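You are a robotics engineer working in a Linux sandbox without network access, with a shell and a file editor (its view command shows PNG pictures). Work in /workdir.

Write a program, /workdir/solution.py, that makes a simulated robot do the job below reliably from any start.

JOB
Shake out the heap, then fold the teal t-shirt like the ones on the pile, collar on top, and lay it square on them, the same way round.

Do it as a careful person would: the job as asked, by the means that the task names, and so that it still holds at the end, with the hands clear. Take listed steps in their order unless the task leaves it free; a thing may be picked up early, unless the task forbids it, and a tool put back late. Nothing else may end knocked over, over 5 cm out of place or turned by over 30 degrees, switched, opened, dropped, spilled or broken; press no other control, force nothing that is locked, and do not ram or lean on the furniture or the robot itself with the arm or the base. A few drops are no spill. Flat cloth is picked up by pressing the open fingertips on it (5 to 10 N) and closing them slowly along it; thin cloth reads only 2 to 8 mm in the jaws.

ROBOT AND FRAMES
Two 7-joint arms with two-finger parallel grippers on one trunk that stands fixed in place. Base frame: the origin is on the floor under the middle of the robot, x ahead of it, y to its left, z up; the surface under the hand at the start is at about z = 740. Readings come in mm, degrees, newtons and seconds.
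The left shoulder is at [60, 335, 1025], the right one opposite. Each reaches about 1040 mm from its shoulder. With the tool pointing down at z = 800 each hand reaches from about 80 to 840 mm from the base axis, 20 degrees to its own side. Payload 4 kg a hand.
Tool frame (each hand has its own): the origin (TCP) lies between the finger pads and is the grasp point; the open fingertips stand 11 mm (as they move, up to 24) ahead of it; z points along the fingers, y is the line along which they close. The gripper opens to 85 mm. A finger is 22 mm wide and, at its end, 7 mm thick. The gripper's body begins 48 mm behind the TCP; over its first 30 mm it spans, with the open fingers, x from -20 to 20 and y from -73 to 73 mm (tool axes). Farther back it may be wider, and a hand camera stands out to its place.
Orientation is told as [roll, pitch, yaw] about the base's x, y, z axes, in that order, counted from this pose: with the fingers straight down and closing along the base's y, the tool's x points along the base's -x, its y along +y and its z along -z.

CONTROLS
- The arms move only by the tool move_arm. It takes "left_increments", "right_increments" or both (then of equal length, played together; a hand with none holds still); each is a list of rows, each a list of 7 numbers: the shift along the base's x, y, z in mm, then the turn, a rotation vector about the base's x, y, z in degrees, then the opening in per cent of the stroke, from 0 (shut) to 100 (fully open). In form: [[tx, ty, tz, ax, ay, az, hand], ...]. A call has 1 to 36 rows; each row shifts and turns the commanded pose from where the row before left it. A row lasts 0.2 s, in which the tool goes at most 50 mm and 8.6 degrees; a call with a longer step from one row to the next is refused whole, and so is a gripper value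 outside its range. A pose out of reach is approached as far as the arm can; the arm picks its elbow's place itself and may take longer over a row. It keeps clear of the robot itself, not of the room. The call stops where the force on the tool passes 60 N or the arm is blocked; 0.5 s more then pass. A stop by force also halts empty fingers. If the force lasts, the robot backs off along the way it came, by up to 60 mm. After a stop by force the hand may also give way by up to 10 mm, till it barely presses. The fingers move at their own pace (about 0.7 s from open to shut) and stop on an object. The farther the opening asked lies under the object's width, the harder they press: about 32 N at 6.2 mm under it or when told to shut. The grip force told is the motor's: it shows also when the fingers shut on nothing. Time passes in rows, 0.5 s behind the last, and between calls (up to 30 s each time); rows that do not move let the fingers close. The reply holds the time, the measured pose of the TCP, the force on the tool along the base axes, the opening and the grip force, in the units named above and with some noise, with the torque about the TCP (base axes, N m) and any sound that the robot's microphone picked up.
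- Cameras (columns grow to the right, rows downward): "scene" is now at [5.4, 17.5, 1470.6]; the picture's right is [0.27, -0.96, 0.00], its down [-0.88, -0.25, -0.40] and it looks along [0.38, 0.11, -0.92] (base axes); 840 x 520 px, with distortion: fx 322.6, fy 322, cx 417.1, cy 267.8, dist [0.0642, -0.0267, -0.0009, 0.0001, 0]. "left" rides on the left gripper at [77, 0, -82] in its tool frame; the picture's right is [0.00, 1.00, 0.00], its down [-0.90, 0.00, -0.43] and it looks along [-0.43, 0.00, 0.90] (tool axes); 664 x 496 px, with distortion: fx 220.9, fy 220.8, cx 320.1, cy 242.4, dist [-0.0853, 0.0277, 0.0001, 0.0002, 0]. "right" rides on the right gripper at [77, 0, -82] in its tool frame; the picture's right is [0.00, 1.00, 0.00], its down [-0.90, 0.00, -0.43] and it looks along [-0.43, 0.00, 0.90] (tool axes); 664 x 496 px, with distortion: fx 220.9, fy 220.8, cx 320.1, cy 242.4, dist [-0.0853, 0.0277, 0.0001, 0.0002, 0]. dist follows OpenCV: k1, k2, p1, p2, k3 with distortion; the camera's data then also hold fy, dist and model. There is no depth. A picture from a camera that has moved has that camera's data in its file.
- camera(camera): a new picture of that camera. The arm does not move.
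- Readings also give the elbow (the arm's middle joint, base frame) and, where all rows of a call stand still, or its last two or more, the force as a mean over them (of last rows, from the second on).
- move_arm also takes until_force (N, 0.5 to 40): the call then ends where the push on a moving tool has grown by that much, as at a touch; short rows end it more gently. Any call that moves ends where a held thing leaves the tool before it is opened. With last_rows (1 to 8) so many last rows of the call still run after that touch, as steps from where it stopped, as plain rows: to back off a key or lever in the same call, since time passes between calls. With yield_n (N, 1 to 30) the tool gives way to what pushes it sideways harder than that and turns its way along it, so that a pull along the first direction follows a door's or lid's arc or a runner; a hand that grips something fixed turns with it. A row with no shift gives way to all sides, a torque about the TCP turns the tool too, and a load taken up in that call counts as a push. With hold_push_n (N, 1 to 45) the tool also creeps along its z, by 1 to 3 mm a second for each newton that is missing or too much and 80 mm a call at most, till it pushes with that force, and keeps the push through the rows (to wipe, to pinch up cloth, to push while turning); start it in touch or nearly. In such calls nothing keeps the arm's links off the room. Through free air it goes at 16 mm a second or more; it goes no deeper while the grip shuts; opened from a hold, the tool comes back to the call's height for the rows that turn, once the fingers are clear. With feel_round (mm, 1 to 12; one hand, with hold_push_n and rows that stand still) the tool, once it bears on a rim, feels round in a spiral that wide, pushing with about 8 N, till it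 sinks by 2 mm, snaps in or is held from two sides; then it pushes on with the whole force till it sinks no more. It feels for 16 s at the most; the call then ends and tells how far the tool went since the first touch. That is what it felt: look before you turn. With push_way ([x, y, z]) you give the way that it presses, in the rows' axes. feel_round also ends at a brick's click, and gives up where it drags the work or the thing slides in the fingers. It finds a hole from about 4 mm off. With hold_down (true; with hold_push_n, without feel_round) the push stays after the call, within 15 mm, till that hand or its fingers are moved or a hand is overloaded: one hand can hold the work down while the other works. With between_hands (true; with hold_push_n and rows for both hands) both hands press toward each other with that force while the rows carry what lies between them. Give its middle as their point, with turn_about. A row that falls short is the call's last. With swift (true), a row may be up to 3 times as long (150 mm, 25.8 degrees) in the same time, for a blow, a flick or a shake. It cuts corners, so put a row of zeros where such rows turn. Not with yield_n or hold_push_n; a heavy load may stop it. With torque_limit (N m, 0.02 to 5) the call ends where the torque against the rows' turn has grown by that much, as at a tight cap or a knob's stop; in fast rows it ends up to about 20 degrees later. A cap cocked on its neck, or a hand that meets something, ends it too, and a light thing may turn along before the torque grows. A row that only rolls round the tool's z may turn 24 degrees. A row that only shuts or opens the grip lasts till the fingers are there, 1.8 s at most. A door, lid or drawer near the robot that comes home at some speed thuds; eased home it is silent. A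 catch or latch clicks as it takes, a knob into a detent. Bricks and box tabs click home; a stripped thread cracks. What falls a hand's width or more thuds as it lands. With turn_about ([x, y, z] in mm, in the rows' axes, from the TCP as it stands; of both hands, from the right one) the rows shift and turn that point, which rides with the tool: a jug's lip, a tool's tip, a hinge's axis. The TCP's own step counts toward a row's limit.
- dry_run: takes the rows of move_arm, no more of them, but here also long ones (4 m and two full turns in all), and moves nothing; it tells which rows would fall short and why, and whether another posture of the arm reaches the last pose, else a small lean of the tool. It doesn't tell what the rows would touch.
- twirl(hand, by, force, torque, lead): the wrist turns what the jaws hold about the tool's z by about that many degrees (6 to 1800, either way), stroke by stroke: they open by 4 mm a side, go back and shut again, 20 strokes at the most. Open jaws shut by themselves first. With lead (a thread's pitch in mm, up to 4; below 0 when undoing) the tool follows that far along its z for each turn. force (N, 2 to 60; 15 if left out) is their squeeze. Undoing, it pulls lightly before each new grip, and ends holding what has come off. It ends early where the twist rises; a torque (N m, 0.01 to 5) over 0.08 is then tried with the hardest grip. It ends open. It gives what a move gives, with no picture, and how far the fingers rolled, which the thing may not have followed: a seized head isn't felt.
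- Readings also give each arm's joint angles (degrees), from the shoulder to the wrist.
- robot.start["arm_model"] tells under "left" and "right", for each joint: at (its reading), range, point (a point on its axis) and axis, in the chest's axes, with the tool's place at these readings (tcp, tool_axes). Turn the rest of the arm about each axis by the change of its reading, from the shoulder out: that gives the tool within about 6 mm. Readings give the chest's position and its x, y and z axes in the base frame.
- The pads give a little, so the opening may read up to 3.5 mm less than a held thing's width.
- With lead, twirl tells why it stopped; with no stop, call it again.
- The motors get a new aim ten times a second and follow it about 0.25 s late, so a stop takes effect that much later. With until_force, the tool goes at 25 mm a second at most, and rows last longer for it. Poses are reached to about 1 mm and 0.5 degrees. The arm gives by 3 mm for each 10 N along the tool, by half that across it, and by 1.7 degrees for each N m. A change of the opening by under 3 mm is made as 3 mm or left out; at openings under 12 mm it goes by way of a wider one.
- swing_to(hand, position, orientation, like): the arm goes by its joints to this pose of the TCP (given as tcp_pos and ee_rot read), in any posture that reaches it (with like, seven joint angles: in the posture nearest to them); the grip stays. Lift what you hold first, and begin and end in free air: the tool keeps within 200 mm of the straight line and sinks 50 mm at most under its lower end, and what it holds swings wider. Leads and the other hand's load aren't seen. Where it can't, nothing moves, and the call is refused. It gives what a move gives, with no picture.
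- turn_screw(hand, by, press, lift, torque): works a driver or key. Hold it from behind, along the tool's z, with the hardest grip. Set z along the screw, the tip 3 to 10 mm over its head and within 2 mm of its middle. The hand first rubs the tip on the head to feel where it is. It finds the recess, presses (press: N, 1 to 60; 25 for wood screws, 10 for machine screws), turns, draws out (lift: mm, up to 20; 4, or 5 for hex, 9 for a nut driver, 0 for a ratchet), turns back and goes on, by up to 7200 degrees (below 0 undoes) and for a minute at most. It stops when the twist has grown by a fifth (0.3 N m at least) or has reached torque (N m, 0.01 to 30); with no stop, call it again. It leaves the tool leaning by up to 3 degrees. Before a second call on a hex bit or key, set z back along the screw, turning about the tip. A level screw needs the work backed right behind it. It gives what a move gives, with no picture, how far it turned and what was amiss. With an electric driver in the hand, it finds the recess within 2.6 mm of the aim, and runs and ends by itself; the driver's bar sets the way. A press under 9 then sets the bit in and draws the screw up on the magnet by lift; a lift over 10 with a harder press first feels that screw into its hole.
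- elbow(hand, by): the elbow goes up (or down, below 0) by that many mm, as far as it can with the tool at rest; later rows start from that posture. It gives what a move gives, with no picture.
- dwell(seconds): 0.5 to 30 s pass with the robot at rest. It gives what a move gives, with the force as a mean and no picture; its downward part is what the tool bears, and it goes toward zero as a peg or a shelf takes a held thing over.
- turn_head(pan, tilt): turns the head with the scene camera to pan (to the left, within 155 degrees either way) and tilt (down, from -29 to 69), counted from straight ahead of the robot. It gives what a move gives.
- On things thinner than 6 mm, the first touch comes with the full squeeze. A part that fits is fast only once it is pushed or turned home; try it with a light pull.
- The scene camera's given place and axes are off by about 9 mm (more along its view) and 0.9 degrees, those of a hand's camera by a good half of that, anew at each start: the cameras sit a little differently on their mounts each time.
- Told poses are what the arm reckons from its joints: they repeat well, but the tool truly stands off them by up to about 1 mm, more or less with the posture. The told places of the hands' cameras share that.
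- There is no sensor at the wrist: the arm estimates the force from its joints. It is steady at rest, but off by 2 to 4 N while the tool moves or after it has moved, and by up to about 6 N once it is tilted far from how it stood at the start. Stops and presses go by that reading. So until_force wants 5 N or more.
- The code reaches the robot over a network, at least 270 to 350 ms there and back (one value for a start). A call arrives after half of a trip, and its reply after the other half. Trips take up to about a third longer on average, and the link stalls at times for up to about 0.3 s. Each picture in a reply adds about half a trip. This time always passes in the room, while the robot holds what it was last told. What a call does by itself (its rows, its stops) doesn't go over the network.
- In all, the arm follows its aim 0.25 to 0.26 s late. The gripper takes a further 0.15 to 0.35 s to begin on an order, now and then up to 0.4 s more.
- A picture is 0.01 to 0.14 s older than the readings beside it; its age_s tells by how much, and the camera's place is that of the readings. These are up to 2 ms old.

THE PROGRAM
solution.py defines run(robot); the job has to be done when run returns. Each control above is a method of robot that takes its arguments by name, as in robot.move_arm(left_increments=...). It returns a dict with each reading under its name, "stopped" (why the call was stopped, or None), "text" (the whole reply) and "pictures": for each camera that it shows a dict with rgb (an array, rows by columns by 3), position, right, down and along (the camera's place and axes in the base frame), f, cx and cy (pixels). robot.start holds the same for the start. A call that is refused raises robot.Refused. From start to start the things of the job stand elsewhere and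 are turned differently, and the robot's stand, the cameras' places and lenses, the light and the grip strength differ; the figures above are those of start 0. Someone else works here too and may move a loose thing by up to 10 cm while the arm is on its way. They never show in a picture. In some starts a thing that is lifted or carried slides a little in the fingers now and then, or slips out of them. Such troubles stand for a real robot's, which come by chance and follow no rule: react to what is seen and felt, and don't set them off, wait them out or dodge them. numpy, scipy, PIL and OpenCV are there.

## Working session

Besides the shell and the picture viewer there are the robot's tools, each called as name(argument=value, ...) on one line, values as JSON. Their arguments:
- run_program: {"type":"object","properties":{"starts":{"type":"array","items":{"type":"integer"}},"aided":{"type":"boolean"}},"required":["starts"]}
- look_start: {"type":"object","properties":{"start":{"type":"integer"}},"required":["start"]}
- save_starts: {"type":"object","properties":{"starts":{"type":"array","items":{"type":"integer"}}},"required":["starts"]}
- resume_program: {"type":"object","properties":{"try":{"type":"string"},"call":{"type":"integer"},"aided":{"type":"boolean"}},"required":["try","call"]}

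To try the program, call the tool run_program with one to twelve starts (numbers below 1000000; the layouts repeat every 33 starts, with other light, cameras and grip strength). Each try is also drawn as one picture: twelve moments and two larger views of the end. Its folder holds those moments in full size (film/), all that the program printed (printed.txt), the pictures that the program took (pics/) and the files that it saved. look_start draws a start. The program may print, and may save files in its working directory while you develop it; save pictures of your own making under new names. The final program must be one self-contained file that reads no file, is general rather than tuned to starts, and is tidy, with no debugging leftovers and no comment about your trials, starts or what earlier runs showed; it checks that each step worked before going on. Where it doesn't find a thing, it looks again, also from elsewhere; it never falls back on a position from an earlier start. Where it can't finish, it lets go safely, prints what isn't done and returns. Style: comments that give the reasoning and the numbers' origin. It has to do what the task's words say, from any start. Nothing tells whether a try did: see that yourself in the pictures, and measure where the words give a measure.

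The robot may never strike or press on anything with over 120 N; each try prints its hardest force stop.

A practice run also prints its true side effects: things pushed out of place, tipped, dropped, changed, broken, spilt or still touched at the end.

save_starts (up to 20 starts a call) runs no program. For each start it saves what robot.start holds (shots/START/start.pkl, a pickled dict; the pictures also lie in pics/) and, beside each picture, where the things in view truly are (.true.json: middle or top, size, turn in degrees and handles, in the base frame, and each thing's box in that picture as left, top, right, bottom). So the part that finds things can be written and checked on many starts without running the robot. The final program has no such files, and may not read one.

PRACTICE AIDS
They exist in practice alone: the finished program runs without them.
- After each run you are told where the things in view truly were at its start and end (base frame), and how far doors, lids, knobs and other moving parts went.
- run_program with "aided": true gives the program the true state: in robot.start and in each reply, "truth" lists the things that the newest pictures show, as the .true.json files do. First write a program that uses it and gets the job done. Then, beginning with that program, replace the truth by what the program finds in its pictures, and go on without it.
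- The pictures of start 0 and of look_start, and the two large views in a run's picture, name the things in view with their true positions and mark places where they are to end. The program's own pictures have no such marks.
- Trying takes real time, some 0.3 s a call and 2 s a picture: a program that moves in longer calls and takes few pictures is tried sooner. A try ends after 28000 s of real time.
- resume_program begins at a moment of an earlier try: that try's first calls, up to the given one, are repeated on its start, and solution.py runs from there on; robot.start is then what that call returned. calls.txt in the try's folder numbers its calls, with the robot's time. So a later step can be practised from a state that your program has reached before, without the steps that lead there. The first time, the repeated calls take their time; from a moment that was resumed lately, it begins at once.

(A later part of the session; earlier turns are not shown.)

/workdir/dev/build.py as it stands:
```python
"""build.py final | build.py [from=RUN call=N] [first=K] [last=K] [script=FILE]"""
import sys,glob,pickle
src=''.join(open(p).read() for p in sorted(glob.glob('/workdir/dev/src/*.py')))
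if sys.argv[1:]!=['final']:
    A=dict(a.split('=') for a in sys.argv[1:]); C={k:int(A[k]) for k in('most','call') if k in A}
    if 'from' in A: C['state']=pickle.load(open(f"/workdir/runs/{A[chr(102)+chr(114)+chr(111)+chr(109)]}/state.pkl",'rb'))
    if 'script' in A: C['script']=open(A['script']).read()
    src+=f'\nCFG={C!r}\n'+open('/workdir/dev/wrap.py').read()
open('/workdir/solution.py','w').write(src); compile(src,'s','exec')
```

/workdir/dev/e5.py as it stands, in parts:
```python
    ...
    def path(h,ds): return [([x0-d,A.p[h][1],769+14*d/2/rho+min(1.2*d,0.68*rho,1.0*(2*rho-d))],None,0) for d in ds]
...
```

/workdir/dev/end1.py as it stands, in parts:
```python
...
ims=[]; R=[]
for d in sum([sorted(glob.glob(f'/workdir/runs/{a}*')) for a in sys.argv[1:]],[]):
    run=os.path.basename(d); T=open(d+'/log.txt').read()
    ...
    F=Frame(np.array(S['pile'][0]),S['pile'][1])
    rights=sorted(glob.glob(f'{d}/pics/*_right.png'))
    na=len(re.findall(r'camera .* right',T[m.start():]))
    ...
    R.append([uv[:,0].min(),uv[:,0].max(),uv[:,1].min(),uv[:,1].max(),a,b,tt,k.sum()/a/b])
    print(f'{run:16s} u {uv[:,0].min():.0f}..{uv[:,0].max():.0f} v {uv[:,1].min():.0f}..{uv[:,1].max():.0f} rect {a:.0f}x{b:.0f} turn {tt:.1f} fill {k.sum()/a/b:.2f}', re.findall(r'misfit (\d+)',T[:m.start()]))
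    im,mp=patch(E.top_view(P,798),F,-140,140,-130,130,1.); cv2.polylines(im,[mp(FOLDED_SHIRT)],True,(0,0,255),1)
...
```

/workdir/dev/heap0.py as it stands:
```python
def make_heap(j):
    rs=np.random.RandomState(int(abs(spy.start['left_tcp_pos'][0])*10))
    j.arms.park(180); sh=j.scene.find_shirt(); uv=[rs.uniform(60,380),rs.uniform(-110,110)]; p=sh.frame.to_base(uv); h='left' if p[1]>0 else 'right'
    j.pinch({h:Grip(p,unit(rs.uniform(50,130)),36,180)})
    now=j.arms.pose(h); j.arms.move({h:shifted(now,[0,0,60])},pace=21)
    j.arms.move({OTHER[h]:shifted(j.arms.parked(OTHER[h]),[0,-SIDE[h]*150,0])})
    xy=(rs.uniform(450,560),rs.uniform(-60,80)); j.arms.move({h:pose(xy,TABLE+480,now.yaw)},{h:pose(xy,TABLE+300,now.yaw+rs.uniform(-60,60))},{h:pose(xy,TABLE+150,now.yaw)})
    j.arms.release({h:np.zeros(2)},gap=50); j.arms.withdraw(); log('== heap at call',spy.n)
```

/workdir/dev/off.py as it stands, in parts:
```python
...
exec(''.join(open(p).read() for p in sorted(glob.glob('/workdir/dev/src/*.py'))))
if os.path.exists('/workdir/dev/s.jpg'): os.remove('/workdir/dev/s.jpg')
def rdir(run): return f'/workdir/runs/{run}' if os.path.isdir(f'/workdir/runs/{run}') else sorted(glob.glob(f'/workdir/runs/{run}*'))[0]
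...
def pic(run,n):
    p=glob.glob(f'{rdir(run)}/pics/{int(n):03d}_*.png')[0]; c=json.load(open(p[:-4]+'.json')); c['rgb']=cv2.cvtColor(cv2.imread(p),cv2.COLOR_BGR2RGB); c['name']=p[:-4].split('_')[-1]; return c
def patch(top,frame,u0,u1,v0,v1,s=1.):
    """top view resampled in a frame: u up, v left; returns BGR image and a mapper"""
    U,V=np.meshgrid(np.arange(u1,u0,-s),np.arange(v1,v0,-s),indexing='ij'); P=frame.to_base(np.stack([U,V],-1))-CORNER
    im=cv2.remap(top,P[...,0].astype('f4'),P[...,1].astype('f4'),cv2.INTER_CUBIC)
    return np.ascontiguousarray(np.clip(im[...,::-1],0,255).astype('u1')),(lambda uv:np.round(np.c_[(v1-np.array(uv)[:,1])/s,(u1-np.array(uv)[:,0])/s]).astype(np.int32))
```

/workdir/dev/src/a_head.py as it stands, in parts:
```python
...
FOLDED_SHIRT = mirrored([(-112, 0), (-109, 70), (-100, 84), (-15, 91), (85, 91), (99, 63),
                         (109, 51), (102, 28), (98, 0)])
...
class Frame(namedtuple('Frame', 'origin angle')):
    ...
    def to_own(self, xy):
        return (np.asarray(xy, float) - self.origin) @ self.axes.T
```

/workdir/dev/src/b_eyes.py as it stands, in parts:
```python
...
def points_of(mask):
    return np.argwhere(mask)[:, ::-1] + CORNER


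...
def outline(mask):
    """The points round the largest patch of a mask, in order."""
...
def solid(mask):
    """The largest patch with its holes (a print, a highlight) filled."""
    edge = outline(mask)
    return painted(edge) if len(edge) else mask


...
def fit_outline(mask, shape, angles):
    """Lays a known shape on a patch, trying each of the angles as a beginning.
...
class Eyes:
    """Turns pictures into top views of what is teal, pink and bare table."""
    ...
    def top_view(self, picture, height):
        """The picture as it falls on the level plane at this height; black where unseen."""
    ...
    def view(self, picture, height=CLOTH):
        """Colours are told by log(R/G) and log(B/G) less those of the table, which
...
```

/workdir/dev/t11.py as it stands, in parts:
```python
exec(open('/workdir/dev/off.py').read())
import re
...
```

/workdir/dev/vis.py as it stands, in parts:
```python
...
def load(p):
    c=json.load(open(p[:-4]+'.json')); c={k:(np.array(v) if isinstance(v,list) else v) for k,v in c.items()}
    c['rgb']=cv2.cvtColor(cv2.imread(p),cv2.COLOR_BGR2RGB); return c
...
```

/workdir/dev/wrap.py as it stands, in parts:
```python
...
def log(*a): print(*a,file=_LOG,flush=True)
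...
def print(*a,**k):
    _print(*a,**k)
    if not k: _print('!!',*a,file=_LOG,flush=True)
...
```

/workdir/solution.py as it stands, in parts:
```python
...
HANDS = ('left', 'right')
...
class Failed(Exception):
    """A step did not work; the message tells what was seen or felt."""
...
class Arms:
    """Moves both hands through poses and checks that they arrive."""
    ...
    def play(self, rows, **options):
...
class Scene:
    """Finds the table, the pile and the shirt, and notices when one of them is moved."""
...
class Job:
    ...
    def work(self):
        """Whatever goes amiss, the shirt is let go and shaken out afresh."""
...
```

```bash
cd /workdir/dev; cat > fb.py <<'EOF'
"""fb.py RUNGLOB... : final build: the right hand's last picture, from above, and its first one of the pile"""
exec(open('/workdir/dev/off.py').read())
ims=[]
for d in sum([sorted(glob.glob(f'/workdir/runs/{a}*')) for a in sys.argv[1:]],[]):
    run=os.path.basename(d); E=Eyes(None)
    R=[os.path.basename(p)[:3] for p in sorted(glob.glob(f'{d}/pics/*_right.png')) if not os.path.basename(p).startswith('000')]
    before,after=pic(run,R[3]),pic(run,R[-1]); E.view(pic(run,R[0]))
    pink=solid(E.view(before,771).pink); F,mis=fit_outline(pink,FOLDED_SHIRT,range(0,360,30))
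    k=solid(E.view(after,800).teal); uv=F.to_own(points_of(k)); (cx,cy),(a,b),tt=cv2.minAreaRect(uv.astype('f4'))
    if tt>45: a,b,tt=b,a,tt-90
    print(f'{run:16s} u {uv[:,0].min():.0f}..{uv[:,0].max():.0f} v {uv[:,1].min():.0f}..{uv[:,1].max():.0f} rect {a:.0f}x{b:.0f} turn {tt:.1f} fill {k.sum()/a/b:.2f}')
    im,mp=patch(E.top_view(after,800),F,-140,140,-130,130,.8); cv2.polylines(im,[mp(F.to_own(outline(pink)))],True,(0,0,255),1)
    im=(255*(im/255.)**.75).astype('u1'); cv2.putText(im,run,(5,16),0,.55,(0,0,255),2); ims.append(im)
n=min(4,len(ims))
while len(ims)%n: ims.append(ims[0]*0)
cv2.imwrite('/workdir/dev/s.jpg',np.vstack([np.hstack(ims[i:i+n]) for i in range(0,len(ims),n)]),[1,88])
EOF
python3 fb.py 057
```

```text
057_start2024    u -117..114 v -93..84 rect 230x176 turn -2.0 fill 0.91
057_start2025    u -115..120 v -102..87 rect 235x188 turn -0.5 fill 0.90
057_start2026    u -110..112 v -90..88 rect 220x178 turn 1.3 fill 0.93
057_start2027    u -112..115 v -94..96 rect 225x189 turn 1.7 fill 0.92
057_start2028    u -125..113 v -96..96 rect 234x192 turn 2.0 fill 0.89
057_start2029    u -113..118 v -88..85 rect 230x172 turn -0.8 fill 0.92
057_start2030    u -117..111 v -85..93 rect 226x178 turn 1.0 fill 0.89
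057_start2031    u -114..116 v -92..88 rect 230x180 turn -0.8 fill 0.91
057_start2032    u -114..115 v -89..92 rect 230x180 turn -1.5 fill 0.91
057_start2033    u -114..123 v -101..86 rect 237x187 turn -1.4 fill 0.86
057_start2034    u -115..116 v -99..87 rect 228x187 turn -2.0 fill 0.91
057_start2035    u -117..114 v -102..85 rect 231x188 turn 0.1 fill 0.89
```

View /workdir/dev/s.jpg

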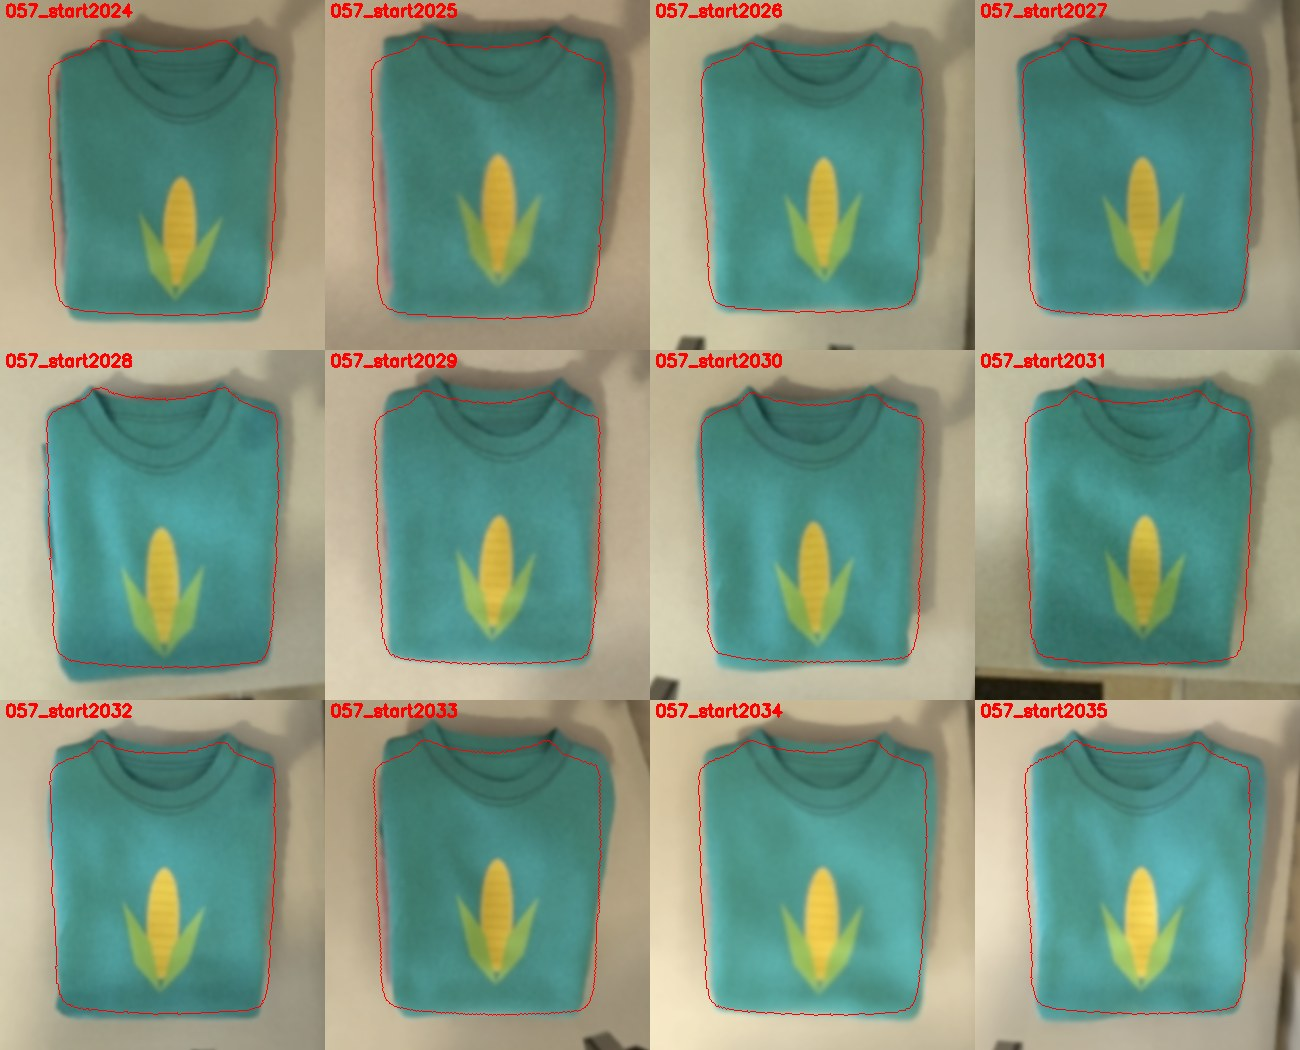

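```bash
cd /workdir/dev; mkdir -p old/v057; cp src/*.py old/v057/; cp ../solution.py old/v057/solution.final; cat > mk_r1.py <<'EOF'
import pickle,sys
cases=dict(a.split('=') for a in sys.argv[1:])
M={tuple(round(v) for v in pickle.load(open(f'/workdir/shots/{s}/start.pkl','rb'))['left_tcp_pos']):c for s,c in cases.items()}
assert len(M)==len(cases)
open('/workdir/dev/r1.py','w').write(f'M={M!r}\n'+open('/workdir/dev/heap0.py').read()+'''
case=min(M.items(),key=lambda kv:np.abs(np.subtract(kv[0],spy.start['left_tcp_pos'])).sum())[1]; print('case',case)
del j.scene.survey
_carry=Arms.carry; N={}
def carry(a,*steps,**k):
    name=_sys._getframe(1).f_code.co_name; N[name]=N.get(name,0)+1
    if case.count(':')==2:
        st,n,hand=case.split(':')
        if st==name and int(n)==N[name]:
            log('== slip'); hs=HANDS if hand=='both' else [hand]
            a.play({h:[[0]*6+[60]]*8 for h in hs}); a.play({h:[[0,0,10,0,0,0,60]]*2+[[0]*6+[0]]*6 for h in hs})
    _carry(a,*steps,**k)
Arms.carry=carry
if case=='check':
    _check=Scene.check_on_pile
    def check(s):
        Scene.check_on_pile=_check; raise Failed('forced')
    Scene.check_on_pile=check
if case=='heap':
    make_heap(j); j.scene=Scene(spy,j.arms)
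else:
    _survey=Scene.survey
    def survey(s): Scene.survey=_survey
    Scene.survey=survey
j.work()
''')
EOF
python3 mk_r1.py 100=hang:3:right 101=fold_side:2:left 102=fold_side:4:left 103=fold_hem:2:left 104=lay_on_pile:4:left 105=lay_on_pile:5:right 106=check 107=heap 108=lay_on_pile:3:both 109=heap; python3 build.py script=r1.py most=800
```

```text
(no output)
```

run_program(starts=[100,101,102,103,104,105,106,107,108,109])

```text
start 100: the program ran to its end; ended at 1464 s after 801 calls; force stops 0; side effects: none; picture: runs/058_start100/film.png
truly, at the start (base frame, mm): teal t-shirt middle [460.0, 59.0, 742.0], its own corners (two of the hem, then the upper outer ends) [[235.0, 234.0, 742.0], [223.0, -99.0, 742.0], [565.0, -198.0, 743.0], [584.0, 307.0, 743.0]], the middle of its top edge [663.0, 51.0, 742.0], 100% lying open; folded pink t-shirt middle [477.0, -346.0, 771.0], turned -111.0 degrees; folded yellow t-shirt middle [471.0, -350.0, 750.0], turned -113.0 degrees
truly, at the end (base frame, mm): teal t-shirt middle [422.0, 46.0, 745.0], its own corners (two of the hem, then the upper outer ends) [[645.0, 86.0, 752.0], [631.0, -78.0, 744.0], [309.0, -163.0, 746.0], [317.0, 71.0, 759.0]], the middle of its top edge [230.0, 84.0, 742.0], 75% lying open; folded pink t-shirt middle [477.0, -346.0, 771.0], turned -111.0 degrees; folded yellow t-shirt middle [471.0, -350.0, 750.0], turned -113.0 degrees
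case hang:3:right
Beginning again, as the right hand has lost the cloth.
Beginning again, as the heap does not come open.
Not done: Enough()

start 101: the program ran to its end; ended at 1572 s after 801 calls; force stops 0; side effects: none; picture: runs/058_start101/film.png
truly, at the start (base frame, mm): teal t-shirt middle [461.0, 45.0, 742.0], its own corners (two of the hem, then the upper outer ends) [[220.0, 198.0, 742.0], [240.0, -135.0, 742.0], [591.0, -200.0, 743.0], [560.0, 304.0, 743.0]], the middle of its top edge [664.0, 57.0, 742.0], 100% lying open; folded pink t-shirt middle [535.0, -407.0, 771.0], turned -103.0 degrees; folded yellow t-shirt middle [531.0, -417.0, 750.0], turned -105.0 degrees
truly, at the end (base frame, mm): teal t-shirt middle [480.0, -7.0, 745.0], its own corners (two of the hem, then the upper outer ends) [[692.0, -174.0, 746.0], [699.0, 136.0, 742.0], [349.0, 175.0, 748.0], [375.0, -219.0, 762.0]], the middle of its top edge [427.0, -7.0, 746.0], 80% lying open; folded pink t-shirt middle [535.0, -407.0, 771.0], turned -103.0 degrees; folded yellow t-shirt middle [531.0, -417.0, 750.0], turned -105.0 degrees
case fold_side:2:left
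Beginning again, as the left hand has lost the cloth.
Beginning again, as the heap does not come open.
Not done: Enough()

start 102: the program ran to its end; ended at 904 s after 508 calls; force stops 0; side effects: none; picture: runs/058_start102/film.png
truly, at the start (base frame, mm): teal t-shirt middle [503.0, -10.0, 742.0], its own corners (two of the hem, then the upper outer ends) [[275.0, 161.0, 742.0], [268.0, -172.0, 742.0], [612.0, -264.0, 743.0], [622.0, 240.0, 743.0]], the middle of its top edge [706.0, -14.0, 742.0], 100% lying open; folded pink t-shirt middle [441.0, -406.0, 771.0], turned -101.0 degrees; folded yellow t-shirt middle [438.0, -417.0, 750.0], turned -104.0 degrees
truly, at the end (base frame, mm): teal t-shirt middle [429.0, -404.0, 795.0], its own corners (two of the hem, then the upper outer ends) [[522.0, -392.0, 791.0], [519.0, -463.0, 788.0], [491.0, -357.0, 799.0], [458.0, -460.0, 799.0]], the middle of its top edge [533.0, -429.0, 784.0], 26% lying open; folded pink t-shirt middle [441.0, -406.0, 771.0], turned -101.0 degrees; folded yellow t-shirt middle [438.0, -417.0, 750.0], turned -104.0 degrees
case fold_side:4:left
Beginning again, as the left hand has lost the cloth.
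The shirt lies folded on the pile, within 6 mm of edges and size.

start 103: the program ran to its end; ended at 1607 s after 801 calls; force stops 0; side effects: none; picture: runs/058_start103/film.png
truly, at the start (base frame, mm): teal t-shirt middle [450.0, -67.0, 742.0], its own corners (two of the hem, then the upper outer ends) [[214.0, 93.0, 742.0], [224.0, -240.0, 742.0], [572.0, -316.0, 743.0], [557.0, 189.0, 743.0]], the middle of its top edge [653.0, -61.0, 742.0], 100% lying open; folded pink t-shirt middle [474.0, -519.0, 771.0], turned -82.0 degrees; folded yellow t-shirt middle [476.0, -522.0, 750.0], turned -85.0 degrees
truly, at the end (base frame, mm): teal t-shirt middle [488.0, -2.0, 745.0], its own corners (two of the hem, then the upper outer ends) [[699.0, -166.0, 742.0], [713.0, 149.0, 742.0], [347.0, 159.0, 743.0], [366.0, -223.0, 751.0]], the middle of its top edge [407.0, 3.0, 747.0], 83% lying open; folded pink t-shirt middle [474.0, -519.0, 771.0], turned -82.0 degrees; potato middle [400.0, 620.0, 1076.0], turned 8.0 degrees
case fold_hem:2:left
Beginning again, as the left hand has lost the cloth.
The shirt was moved or the fingers missed it; looking again.
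Beginning again, as the heap does not come open.
Not done: Enough()

start 104: the program ran to its end; ended at 1593 s after 801 calls; force stops 0; side effects: none; picture: runs/058_start104/film.png
truly, at the start (base frame, mm): teal t-shirt middle [476.0, 11.0, 742.0], its own corners (two of the hem, then the upper outer ends) [[225.0, 146.0, 742.0], [268.0, -185.0, 742.0], [623.0, -224.0, 743.0], [557.0, 276.0, 743.0]], the middle of its top edge [677.0, 37.0, 742.0], 100% lying open; folded pink t-shirt middle [418.0, -393.0, 771.0], turned -80.0 degrees; folded yellow t-shirt middle [420.0, -395.0, 750.0], turned -82.0 degrees
truly, at the end (base frame, mm): teal t-shirt middle [482.0, 15.0, 744.0], its own corners (two of the hem, then the upper outer ends) [[706.0, 174.0, 742.0], [695.0, -135.0, 749.0], [383.0, -203.0, 741.0], [377.0, 251.0, 752.0]], the middle of its top edge [299.0, 7.0, 742.0], 95% lying open; folded pink t-shirt middle [418.0, -393.0, 771.0], turned -80.0 degrees; folded yellow t-shirt middle [420.0, -395.0, 750.0], turned -82.0 degrees
case lay_on_pile:4:left
Beginning again, as the left hand has lost the cloth.
Beginning again, as the heap does not come open.
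The shirt was moved or the fingers missed it; looking again.
The shirt was moved or the fingers missed it; looking again.
Not done: Enough()

start 105: the program ran to its end; ended at 1539 s after 801 calls; force stops 0; side effects: none; picture: runs/058_start105/film.png
truly, at the start (base frame, mm): teal t-shirt middle [498.0, -27.0, 742.0], its own corners (two of the hem, then the upper outer ends) [[271.0, 145.0, 742.0], [262.0, -188.0, 742.0], [606.0, -282.0, 743.0], [619.0, 222.0, 743.0]], the middle of its top edge [701.0, -33.0, 742.0], 100% lying open; folded pink t-shirt middle [410.0, -454.0, 771.0], turned -100.0 degrees; folded yellow t-shirt middle [407.0, -467.0, 750.0], turned -102.0 degrees
truly, at the end (base frame, mm): teal t-shirt middle [539.0, 77.0, 751.0], its own corners (two of the hem, then the upper outer ends) [[477.0, 158.0, 760.0], [365.0, -122.0, 759.0], [522.0, 150.0, 755.0], [762.0, 165.0, 747.0]], the middle of its top edge [578.0, 215.0, 756.0], 45% lying open; folded pink t-shirt middle [410.0, -454.0, 771.0], turned -100.0 degrees; folded yellow t-shirt middle [407.0, -467.0, 750.0], turned -102.0 degrees
case lay_on_pile:5:right
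Beginning again, as the right hand has lost the cloth.
Beginning again, as the heap does not come open.
Not done: Enough()

start 106: the program ran to its end; ended at 1566 s after 801 calls; force stops 0; side effects: kid tee is still touched; picture: runs/058_start106/film.png
truly, at the start (base frame, mm): teal t-shirt middle [486.0, -26.0, 742.0], its own corners (two of the hem, then the upper outer ends) [[257.0, 143.0, 742.0], [253.0, -190.0, 742.0], [598.0, -280.0, 743.0], [604.0, 225.0, 743.0]], the middle of its top edge [689.0, -29.0, 742.0], 100% lying open; folded pink t-shirt middle [424.0, -418.0, 771.0], turned -101.0 degrees; folded yellow t-shirt middle [420.0, -430.0, 750.0], turned -103.0 degrees
truly, at the end (base frame, mm): teal t-shirt middle [468.0, -1.0, 751.0], its own corners (two of the hem, then the upper outer ends) [[355.0, 194.0, 749.0], [465.0, 86.0, 771.0], [352.0, -195.0, 764.0], [665.0, 95.0, 747.0]], the middle of its top edge [551.0, -140.0, 742.0], 52% lying open; folded pink t-shirt middle [424.0, -418.0, 771.0], turned -101.0 degrees; folded yellow t-shirt middle [420.0, -430.0, 750.0], turned -103.0 degrees
case check
Beginning again, as forced.
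The shirt was moved or the fingers missed it; looking again.
Beginning again, as the heap does not come open.
The shirt was moved or the fingers missed it; looking again.
Not done: Enough()

start 107: the program ran to its end; ended at 214 s after 135 calls; force stops 0; side effects: none; picture: runs/058_start107/film.png
truly, at the start (base frame, mm): teal t-shirt middle [462.0, 22.0, 742.0], its own corners (two of the hem, then the upper outer ends) [[241.0, 202.0, 742.0], [221.0, -131.0, 742.0], [562.0, -237.0, 743.0], [591.0, 267.0, 743.0]], the middle of its top edge [665.0, 10.0, 742.0], 100% lying open; folded pink t-shirt middle [479.0, -423.0, 771.0], turned -90.0 degrees; folded yellow t-shirt middle [478.0, -433.0, 750.0], turned -93.0 degrees
truly, at the end (base frame, mm): teal t-shirt middle [524.0, -56.0, 773.0], its own corners (two of the hem, then the upper outer ends) [[475.0, -9.0, 741.0], [442.0, -112.0, 742.0], [487.0, -91.0, 741.0], [563.0, 7.0, 741.0]], the middle of its top edge [556.0, -53.0, 746.0], 19% lying open; folded pink t-shirt middle [479.0, -423.0, 771.0], turned -90.0 degrees; folded yellow t-shirt middle [478.0, -433.0, 750.0], turned -93.0 degrees
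case heap
Not done: Failed('what is pink on the table does not look like a folded shirt')

start 108: the program ran to its end; ended at 1542 s after 801 calls; force stops 0; side effects: none; picture: runs/058_start108/film.png
truly, at the start (base frame, mm): teal t-shirt middle [487.0, 18.0, 742.0], its own corners (two of the hem, then the upper outer ends) [[227.0, 134.0, 742.0], [294.0, -192.0, 742.0], [651.0, -206.0, 743.0], [548.0, 289.0, 743.0]], the middle of its top edge [686.0, 59.0, 742.0], 100% lying open; folded pink t-shirt middle [417.0, -378.0, 771.0], turned -75.0 degrees; folded yellow t-shirt middle [419.0, -381.0, 750.0], turned -77.0 degrees
truly, at the end (base frame, mm): teal t-shirt middle [379.0, 37.0, 743.0], its own corners (two of the hem, then the upper outer ends) [[603.0, 197.0, 742.0], [603.0, -114.0, 744.0], [281.0, -204.0, 747.0], [283.0, 269.0, 755.0]], the middle of its top edge [186.0, 31.0, 731.0], 97% lying open; folded pink t-shirt middle [417.0, -378.0, 771.0], turned -75.0 degrees; folded yellow t-shirt middle [419.0, -381.0, 750.0], turned -77.0 degrees
case lay_on_pile:3:both
Beginning again, as the left hand has lost the cloth.
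The shirt was moved or the fingers missed it; looking again.
The shirt was moved or the fingers missed it; looking again.
Beginning again, as the heap does not come open.
Beginning again, as the shirt does not lie smooth.
Not done: Enough()

start 109: the program ran to its end; ended at 982 s after 612 calls; force stops 0; side effects: none; picture: runs/058_start109/film.png
truly, at the start (base frame, mm): teal t-shirt middle [497.0, 0.0, 742.0], its own corners (two of the hem, then the upper outer ends) [[238.0, 119.0, 742.0], [302.0, -208.0, 742.0], [658.0, -225.0, 743.0], [561.0, 270.0, 743.0]], the middle of its top edge [696.0, 39.0, 742.0], 100% lying open; folded pink t-shirt middle [428.0, -423.0, 771.0], turned -84.0 degrees; folded yellow t-shirt middle [430.0, -428.0, 750.0], turned -87.0 degrees
truly, at the end (base frame, mm): teal t-shirt middle [411.0, -29.0, 748.0], its own corners (two of the hem, then the upper outer ends) [[335.0, -170.0, 770.0], [410.0, 38.0, 762.0], [343.0, 220.0, 741.0], [558.0, -178.0, 745.0]], the middle of its top edge [548.0, 67.0, 742.0], 59% lying open; folded pink t-shirt middle [428.0, -423.0, 771.0], turned -84.0 degrees; folded yellow t-shirt middle [430.0, -428.0, 750.0], turned -87.0 degrees
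case heap
The shirt was moved or the fingers missed it; looking again.
The shirt was moved or the fingers missed it; looking again.
The shirt was moved or the fingers missed it; looking again.
The shirt was moved or the fingers missed it; looking again.
Beginning again, as the fingers do not get hold of the shirt.
The shirt was moved or the fingers missed it; looking again.
The shirt was moved or the fingers missed it; looking again.
The shirt was moved or the fingers missed it; looking again.
The shirt was moved or the fingers missed it; looking again.
Beginning again, as the fingers do not get hold of the shirt.
The shirt was moved or the fingers missed it; looking again.
The shirt was moved or the fingers missed it; looking again.
The shirt was moved or the fingers missed it; looking again.
The shirt was moved or the fingers missed it; looking again.
Beginning again, as the fingers do not get hold of the shirt.
The shirt was moved or the fingers missed it; looking again.
The shirt was moved or the fingers missed it; looking again.
The shirt was moved or the fingers missed it; looking again.
The shirt was moved or the fingers missed it; looking again.
Beginning again, as the fingers do not get hold of the shirt.
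The shirt was moved or the fingers missed it; looking again.
The shirt was moved or the fingers missed it; looking again.
The shirt was moved or the fingers missed it; looking again.
The shirt was moved or the fingers missed it; looking again.
Beginning again, as the fingers do not get hold of the shirt.
Beginning again, as there is no edge of the shirt near [690. -66.].
The shirt was moved or the fingers missed it; looking again.
The shirt was moved or the fingers missed it; looking again.
The shirt was moved or the fingers missed it; looking again.
The shirt was moved or the fingers missed it; looking again.
Beginning again, as the fingers do not get hold of the shirt.
The shirt was moved or the fingers missed it; looking again.
The shirt was moved or the fingers missed it; looking again.
The shirt was moved or the fingers missed it; looking again.
The shirt was moved or the fingers missed it; looking again.
Not done: Failed('the fingers do not get hold of the shirt')
```

```bash
cd /workdir/dev; cat sq.py; for s in 100 101 102 103 104 105 106 108; do echo "--- $s"; grep -E "^   shirt|^==|^!!" ../runs/058_start$s/log.txt | awk '/^   shirt/{l=$0; next} /== hang|== draw_out|== smooth|!!|== slip|== fold/{ sub(/ at call.*/,""); sub(/^== /,""); sub(/hang by /,""); sub(/_grips/,""); sub(/ done/,""); split(l,a,"misfit "); split(a[2],b," "); printf "[%s %s] %s; ", b[1], substr(b[5],1,1), substr($0,1,22)}'; echo; done; grep calib ../runs/058_start10[79]/log.txt
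```

```text
"""sq.py RUN[:a:b] ... : one row a run of small top views at find_shirt"""
exec(open('/workdir/dev/off.py').read())
import re
rows=[];W,H=(200,180);s=3.6;N=8
for a in sys.argv[1:]:
  g,*sel=a.split(':')
  for d in sorted(glob.glob(f'/workdir/runs/{g}*')):
    run=os.path.basename(d); E,S=eyes_of(run)
    cams=[l for l in open(d+'/log.txt') if re.match(r'#\d+ .* camera .* scene',l)]
    fs=sorted(glob.glob(d+'/pics/*_scene.png'))[-len(cams):]
    L=[(l.split()[0],f) for l,f in zip(cams,fs) if ('find_shirt' in l or 'take<sight<find_s' in l)]
    if sel: L=L[int(sel[0]):int(sel[1])]
    ims=[]; prev=None
    for n,f in L:
        c=pic(run,os.path.basename(f)[:3]); k=solid(E.view(c).teal)
        if prev is not None and (k^prev).sum()<.06*k.sum(): continue
        prev=k; top=E.top_view(c,744); im,mp=patch(top,Frame(np.array([510,10]),0),-H*s/2,H*s/2,-W*s/2,W*s/2,s/2)
        g=np.median(top[k][:,1]); im=np.clip((cv2.resize(im,(W,H),interpolation=cv2.INTER_AREA).astype('f4')*(130/g)-130)*1.4+130,0,255).astype('u1')
        cv2.putText(im,f'{run[9:]} {n}',(5,H-6),0,.45,(0,0,255),1); ims.append(im)
    while len(ims)%N: ims.append(ims[0]*0)
    rows+=[np.hstack(ims[i:i+N]) for i in range(0,len(ims),N)]
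cv2.imwrite('/workdir/dev/s.jpg',np.vstack(rows),[1,85])
--- 100
[ ] !! case hang:3:right; [2 T] shoulder; [2 T] slip; [2 T] !! Beginning again, as; [293 F] draw_out; [319 F] end; [144 F] draw_out; [277 T] end; [222 T] draw_out; [296 F] end; [164 F] draw_out; [297 F] end; [65 F] hem; [65 T] shoulder; [78 F] hem; [64 T] shoulder; [81 F] hem; [63 T] shoulder; [74 F] hem; [69 T] draw_out; [69 T] !! Beginning again, as; [341 F] draw_out; [277 F] end; [177 F] shoulder; [122 F] hem; [58 T] shoulder; [81 F] hem; [47 T] shoulder; [64 F] hem; [44 T] shoulder; [33 F] smooth; [25 F] fold_side; [13 F] !! Not: Enough(); 
--- 101
[ ] !! case fold_side:2:le; [3 T] shoulder; [10 F] smooth; [6 F] slip; [6 F] !! Beginning again, as; [156 F] draw_out; [303 F] draw_out; [278 F] end; [267 F] draw_out; [255 F] end; [251 F] draw_out; [227 F] end; [361 F] draw_out; [261 F] end; [179 F] draw_out; [350 F] draw_out; [279 F] draw_out; [299 F] draw_out; [304 F] end; [374 F] draw_out; [333 F] draw_out; [333 F] !! Beginning again, as; [269 F] draw_out; [273 T] end; [201 F] draw_out; [273 F] end; [148 F] draw_out; [279 F] end; [166 T] draw_out; [298 F] shoulder; [133 F] draw_out; [269 F] end; [100 F] hem; [65 F] shoulder; [60 T] hem; [67 F] shoulder; [67 F] !! Not: Enough(); 
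--- 102
[ ] !! case fold_side:4:le; [3 T] shoulder; [9 F] smooth; [5 F] fold_side; [5 F] slip; [5 F] !! Beginning again, as; [181 F] draw_out; [285 F] draw_out; [318 F] end; [176 F] draw_out; [229 F] end; [165 T] shoulder; [74 F] hem; [48 T] shoulder; [16 F] smooth; [14 F] fold_side; [10 F] fold_side; [10 F] fold_hem; [10 F] !! The shirt lies fold; 
--- 103
[ ] !! case fold_hem:2:lef; [2 T] shoulder; [9 F] smooth; [7 F] fold_side; [7 F] fold_side; [5 F] slip; [5 F] !! Beginning again, as; [351 F] draw_out; [284 T] end; [145 T] draw_out; [254 F] end; [218 F] draw_out; [321 F] end; [103 T] hem; [33 F] draw_out; [254 F] end; [217 F] draw_out; [344 F] end; [207 F] shoulder; [28 T] draw_out; [209 F] end; [161 T] draw_out; [248 T] end; [248 T] !! The shirt was moved; [328 T] !! Beginning again, as; [210 F] draw_out; [262 T] end; [175 T] draw_out; [284 F] end; [151 F] shoulder; [18 T] draw_out; [218 F] end; [176 F] draw_out; [194 T] end; [102 T] hem; [68 F] shoulder; [78 T] hem; [78 T] !! Not: Enough(); 
--- 104
[ ] !! case lay_on_pile:4:; [3 T] shoulder; [9 F] smooth; [7 F] fold_side; [6 F] fold_side; [8 F] fold_hem; [11 F] slip; [11 F] !! Beginning again, as; [344 T] draw_out; [345 T] draw_out; [365 F] draw_out; [354 F] draw_out; [361 T] draw_out; [331 F] draw_out; [365 T] draw_out; [286 F] draw_out; [334 F] end; [292 F] draw_out; [251 F] draw_out; [283 F] end; [174 F] shoulder; [19 T] draw_out; [281 F] end; [164 T] draw_out; [164 T] !! Beginning again, as; [289 F] draw_out; [190 F] end; [190 F] !! The shirt was moved; [189 F] !! The shirt was moved; [169 F] shoulder; [122 F] draw_out; [227 T] end; [88 T] hem; [56 F] draw_out; [304 F] end; [162 T] shoulder; [26 F] !! Not: Enough(); 
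--- 105
[ ] !! case lay_on_pile:5:; [2 T] shoulder; [9 F] smooth; [5 F] fold_side; [5 F] fold_side; [6 F] fold_hem; [8 F] slip; [8 F] !! Beginning again, as; [344 T] draw_out; [350 T] draw_out; [305 F] draw_out; [355 F] draw_out; [347 F] draw_out; [334 F] draw_out; [353 F] draw_out; [347 F] draw_out; [354 F] draw_out; [362 F] draw_out; [351 F] draw_out; [345 F] draw_out; [282 F] end; [185 F] draw_out; [204 T] end; [148 T] shoulder; [148 T] !! Beginning again, as; [74 F] hem; [30 T] shoulder; [78 F] hem; [38 T] shoulder; [85 F] hem; [43 T] shoulder; [92 F] hem; [72 T] draw_out; [337 F] end; [321 F] shoulder; [176 F] draw_out; [205 F] end; [205 F] !! Not: Enough(); 
--- 106
[ ] !! case check; [3 T] shoulder; [8 F] smooth; [5 F] fold_side; [4 F] fold_side; [5 F] fold_hem; [6 F] !! Beginning again, as; [255 T] draw_out; [366 F] draw_out; [342 F] draw_out; [348 F] draw_out; [386 F] draw_out; [379 F] draw_out; [376 F] draw_out; [376 F] draw_out; [356 T] draw_out; [353 F] draw_out; [368 F] draw_out; [257 F] draw_out; [263 T] end; [264 T] !! The shirt was moved; [178 T] draw_out; [333 F] draw_out; [284 F] draw_out; [284 F] !! Beginning again, as; [278 F] draw_out; [293 F] end; [344 F] draw_out; [308 F] end; [228 F] shoulder; [79 F] hem; [45 T] draw_out; [268 F] end; [268 F] !! The shirt was moved; [143 F] shoulder; [23 T] draw_out; [284 F] end; [284 F] !! Not: Enough(); 
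--- 108
[ ] !! case lay_on_pile:3:; [3 T] shoulder; [10 F] smooth; [6 F] fold_side; [6 F] fold_side; [5 F] fold_hem; [8 F] slip; [8 F] !! Beginning again, as; [358 F] draw_out; [269 F] !! The shirt was moved; [269 F] draw_out; [247 F] draw_out; [272 F] end; [157 T] shoulder; [45 F] hem; [48 T] draw_out; [346 F] end; [346 F] !! The shirt was moved; [279 F] draw_out; [204 T] end; [227 T] draw_out; [335 F] end; [180 F] draw_out; [266 T] end; [170 T] draw_out; [336 F] end; [324 F] !! Beginning again, as; [256 F] hem; [145 F] draw_out; [226 F] end; [166 T] shoulder; [20 F] !! Beginning again, as; [20 F] !! Not: Enough(); 
../runs/058_start107/log.txt:   calib 0.66 {'left': [4.8, -1.0, 7.6, -0.0, -0.2, -0.3], 'right': [1.3, -1.7, -2.4, 0.1, -0.3, 1.2], 'scene': [-7.2, 15.2, 20.7, 0.3, 0.4, 1.1]}
../runs/058_start107/log.txt:   calib 5.66 {'left': [2.5, -19.7, 34.9, -1.1, -1.1, 5.6], 'right': [-19.9, 21.1, 46.7, 5.7, 3.6, -2.1], 'scene': [-101.7, -9.7, -12.8, -2.3, 6.5, 6.8]}
../runs/058_start107/log.txt:   calib 5.58 {'left': [2.1, -25.6, 35.9, -1.8, -0.6, 4.9], 'right': [-16.5, 15.3, 40.0, 4.6, 2.8, -0.7], 'scene': [-111.2, 4.8, -10.3, -1.5, 6.9, 4.4]}
../runs/058_start107/log.txt:   calib 5.60 {'left': [5.8, -19.1, 32.6, -1.1, -1.7, 5.8], 'right': [-29.2, 18.5, 45.7, 5.2, 4.9, -2.1], 'scene': [-96.6, -6.7, -13.2, -2.2, 6.2, 6.9]}
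../runs/058_start109/log.txt:   calib 0.64 {'left': [-2.0, -0.2, 12.7, 0.4, -0.1, -0.1], 'right': [-0.4, 3.3, 7.9, 0.1, 0.3, -0.2], 'scene': [5.4, 8.0, -7.4, 0.0, -0.2, -0.4]}
../runs/058_start109/log.txt:   calib 3.66 {'left': [17.0, 17.5, 61.2, 5.4, -1.2, -6.0], 'right': [7.5, -0.3, 12.5, -0.1, -1.5, 2.1], 'scene': [84.6, -217.2, -8.1, -13.6, -4.8, 1.8]}
../runs/058_start109/log.txt:   calib 3.63 {'left': [17.8, 16.8, 61.0, 5.3, -1.3, -5.9], 'right': [6.3, 0.7, 13.4, 0.0, -1.4, 2.1], 'scene': [95.8, -218.8, -5.2, -13.7, -5.5, 1.8]}
../runs/058_start109/log.txt:   calib 3.80 {'left': [19.5, 18.3, 59.1, 5.5, -1.6, -6.3], 'right': [5.1, 0.7, 13.1, 0.0, -1.3, 2.3], 'scene': [75.8, -199.2, -12.2, -12.4, -4.3, 1.7]}
```

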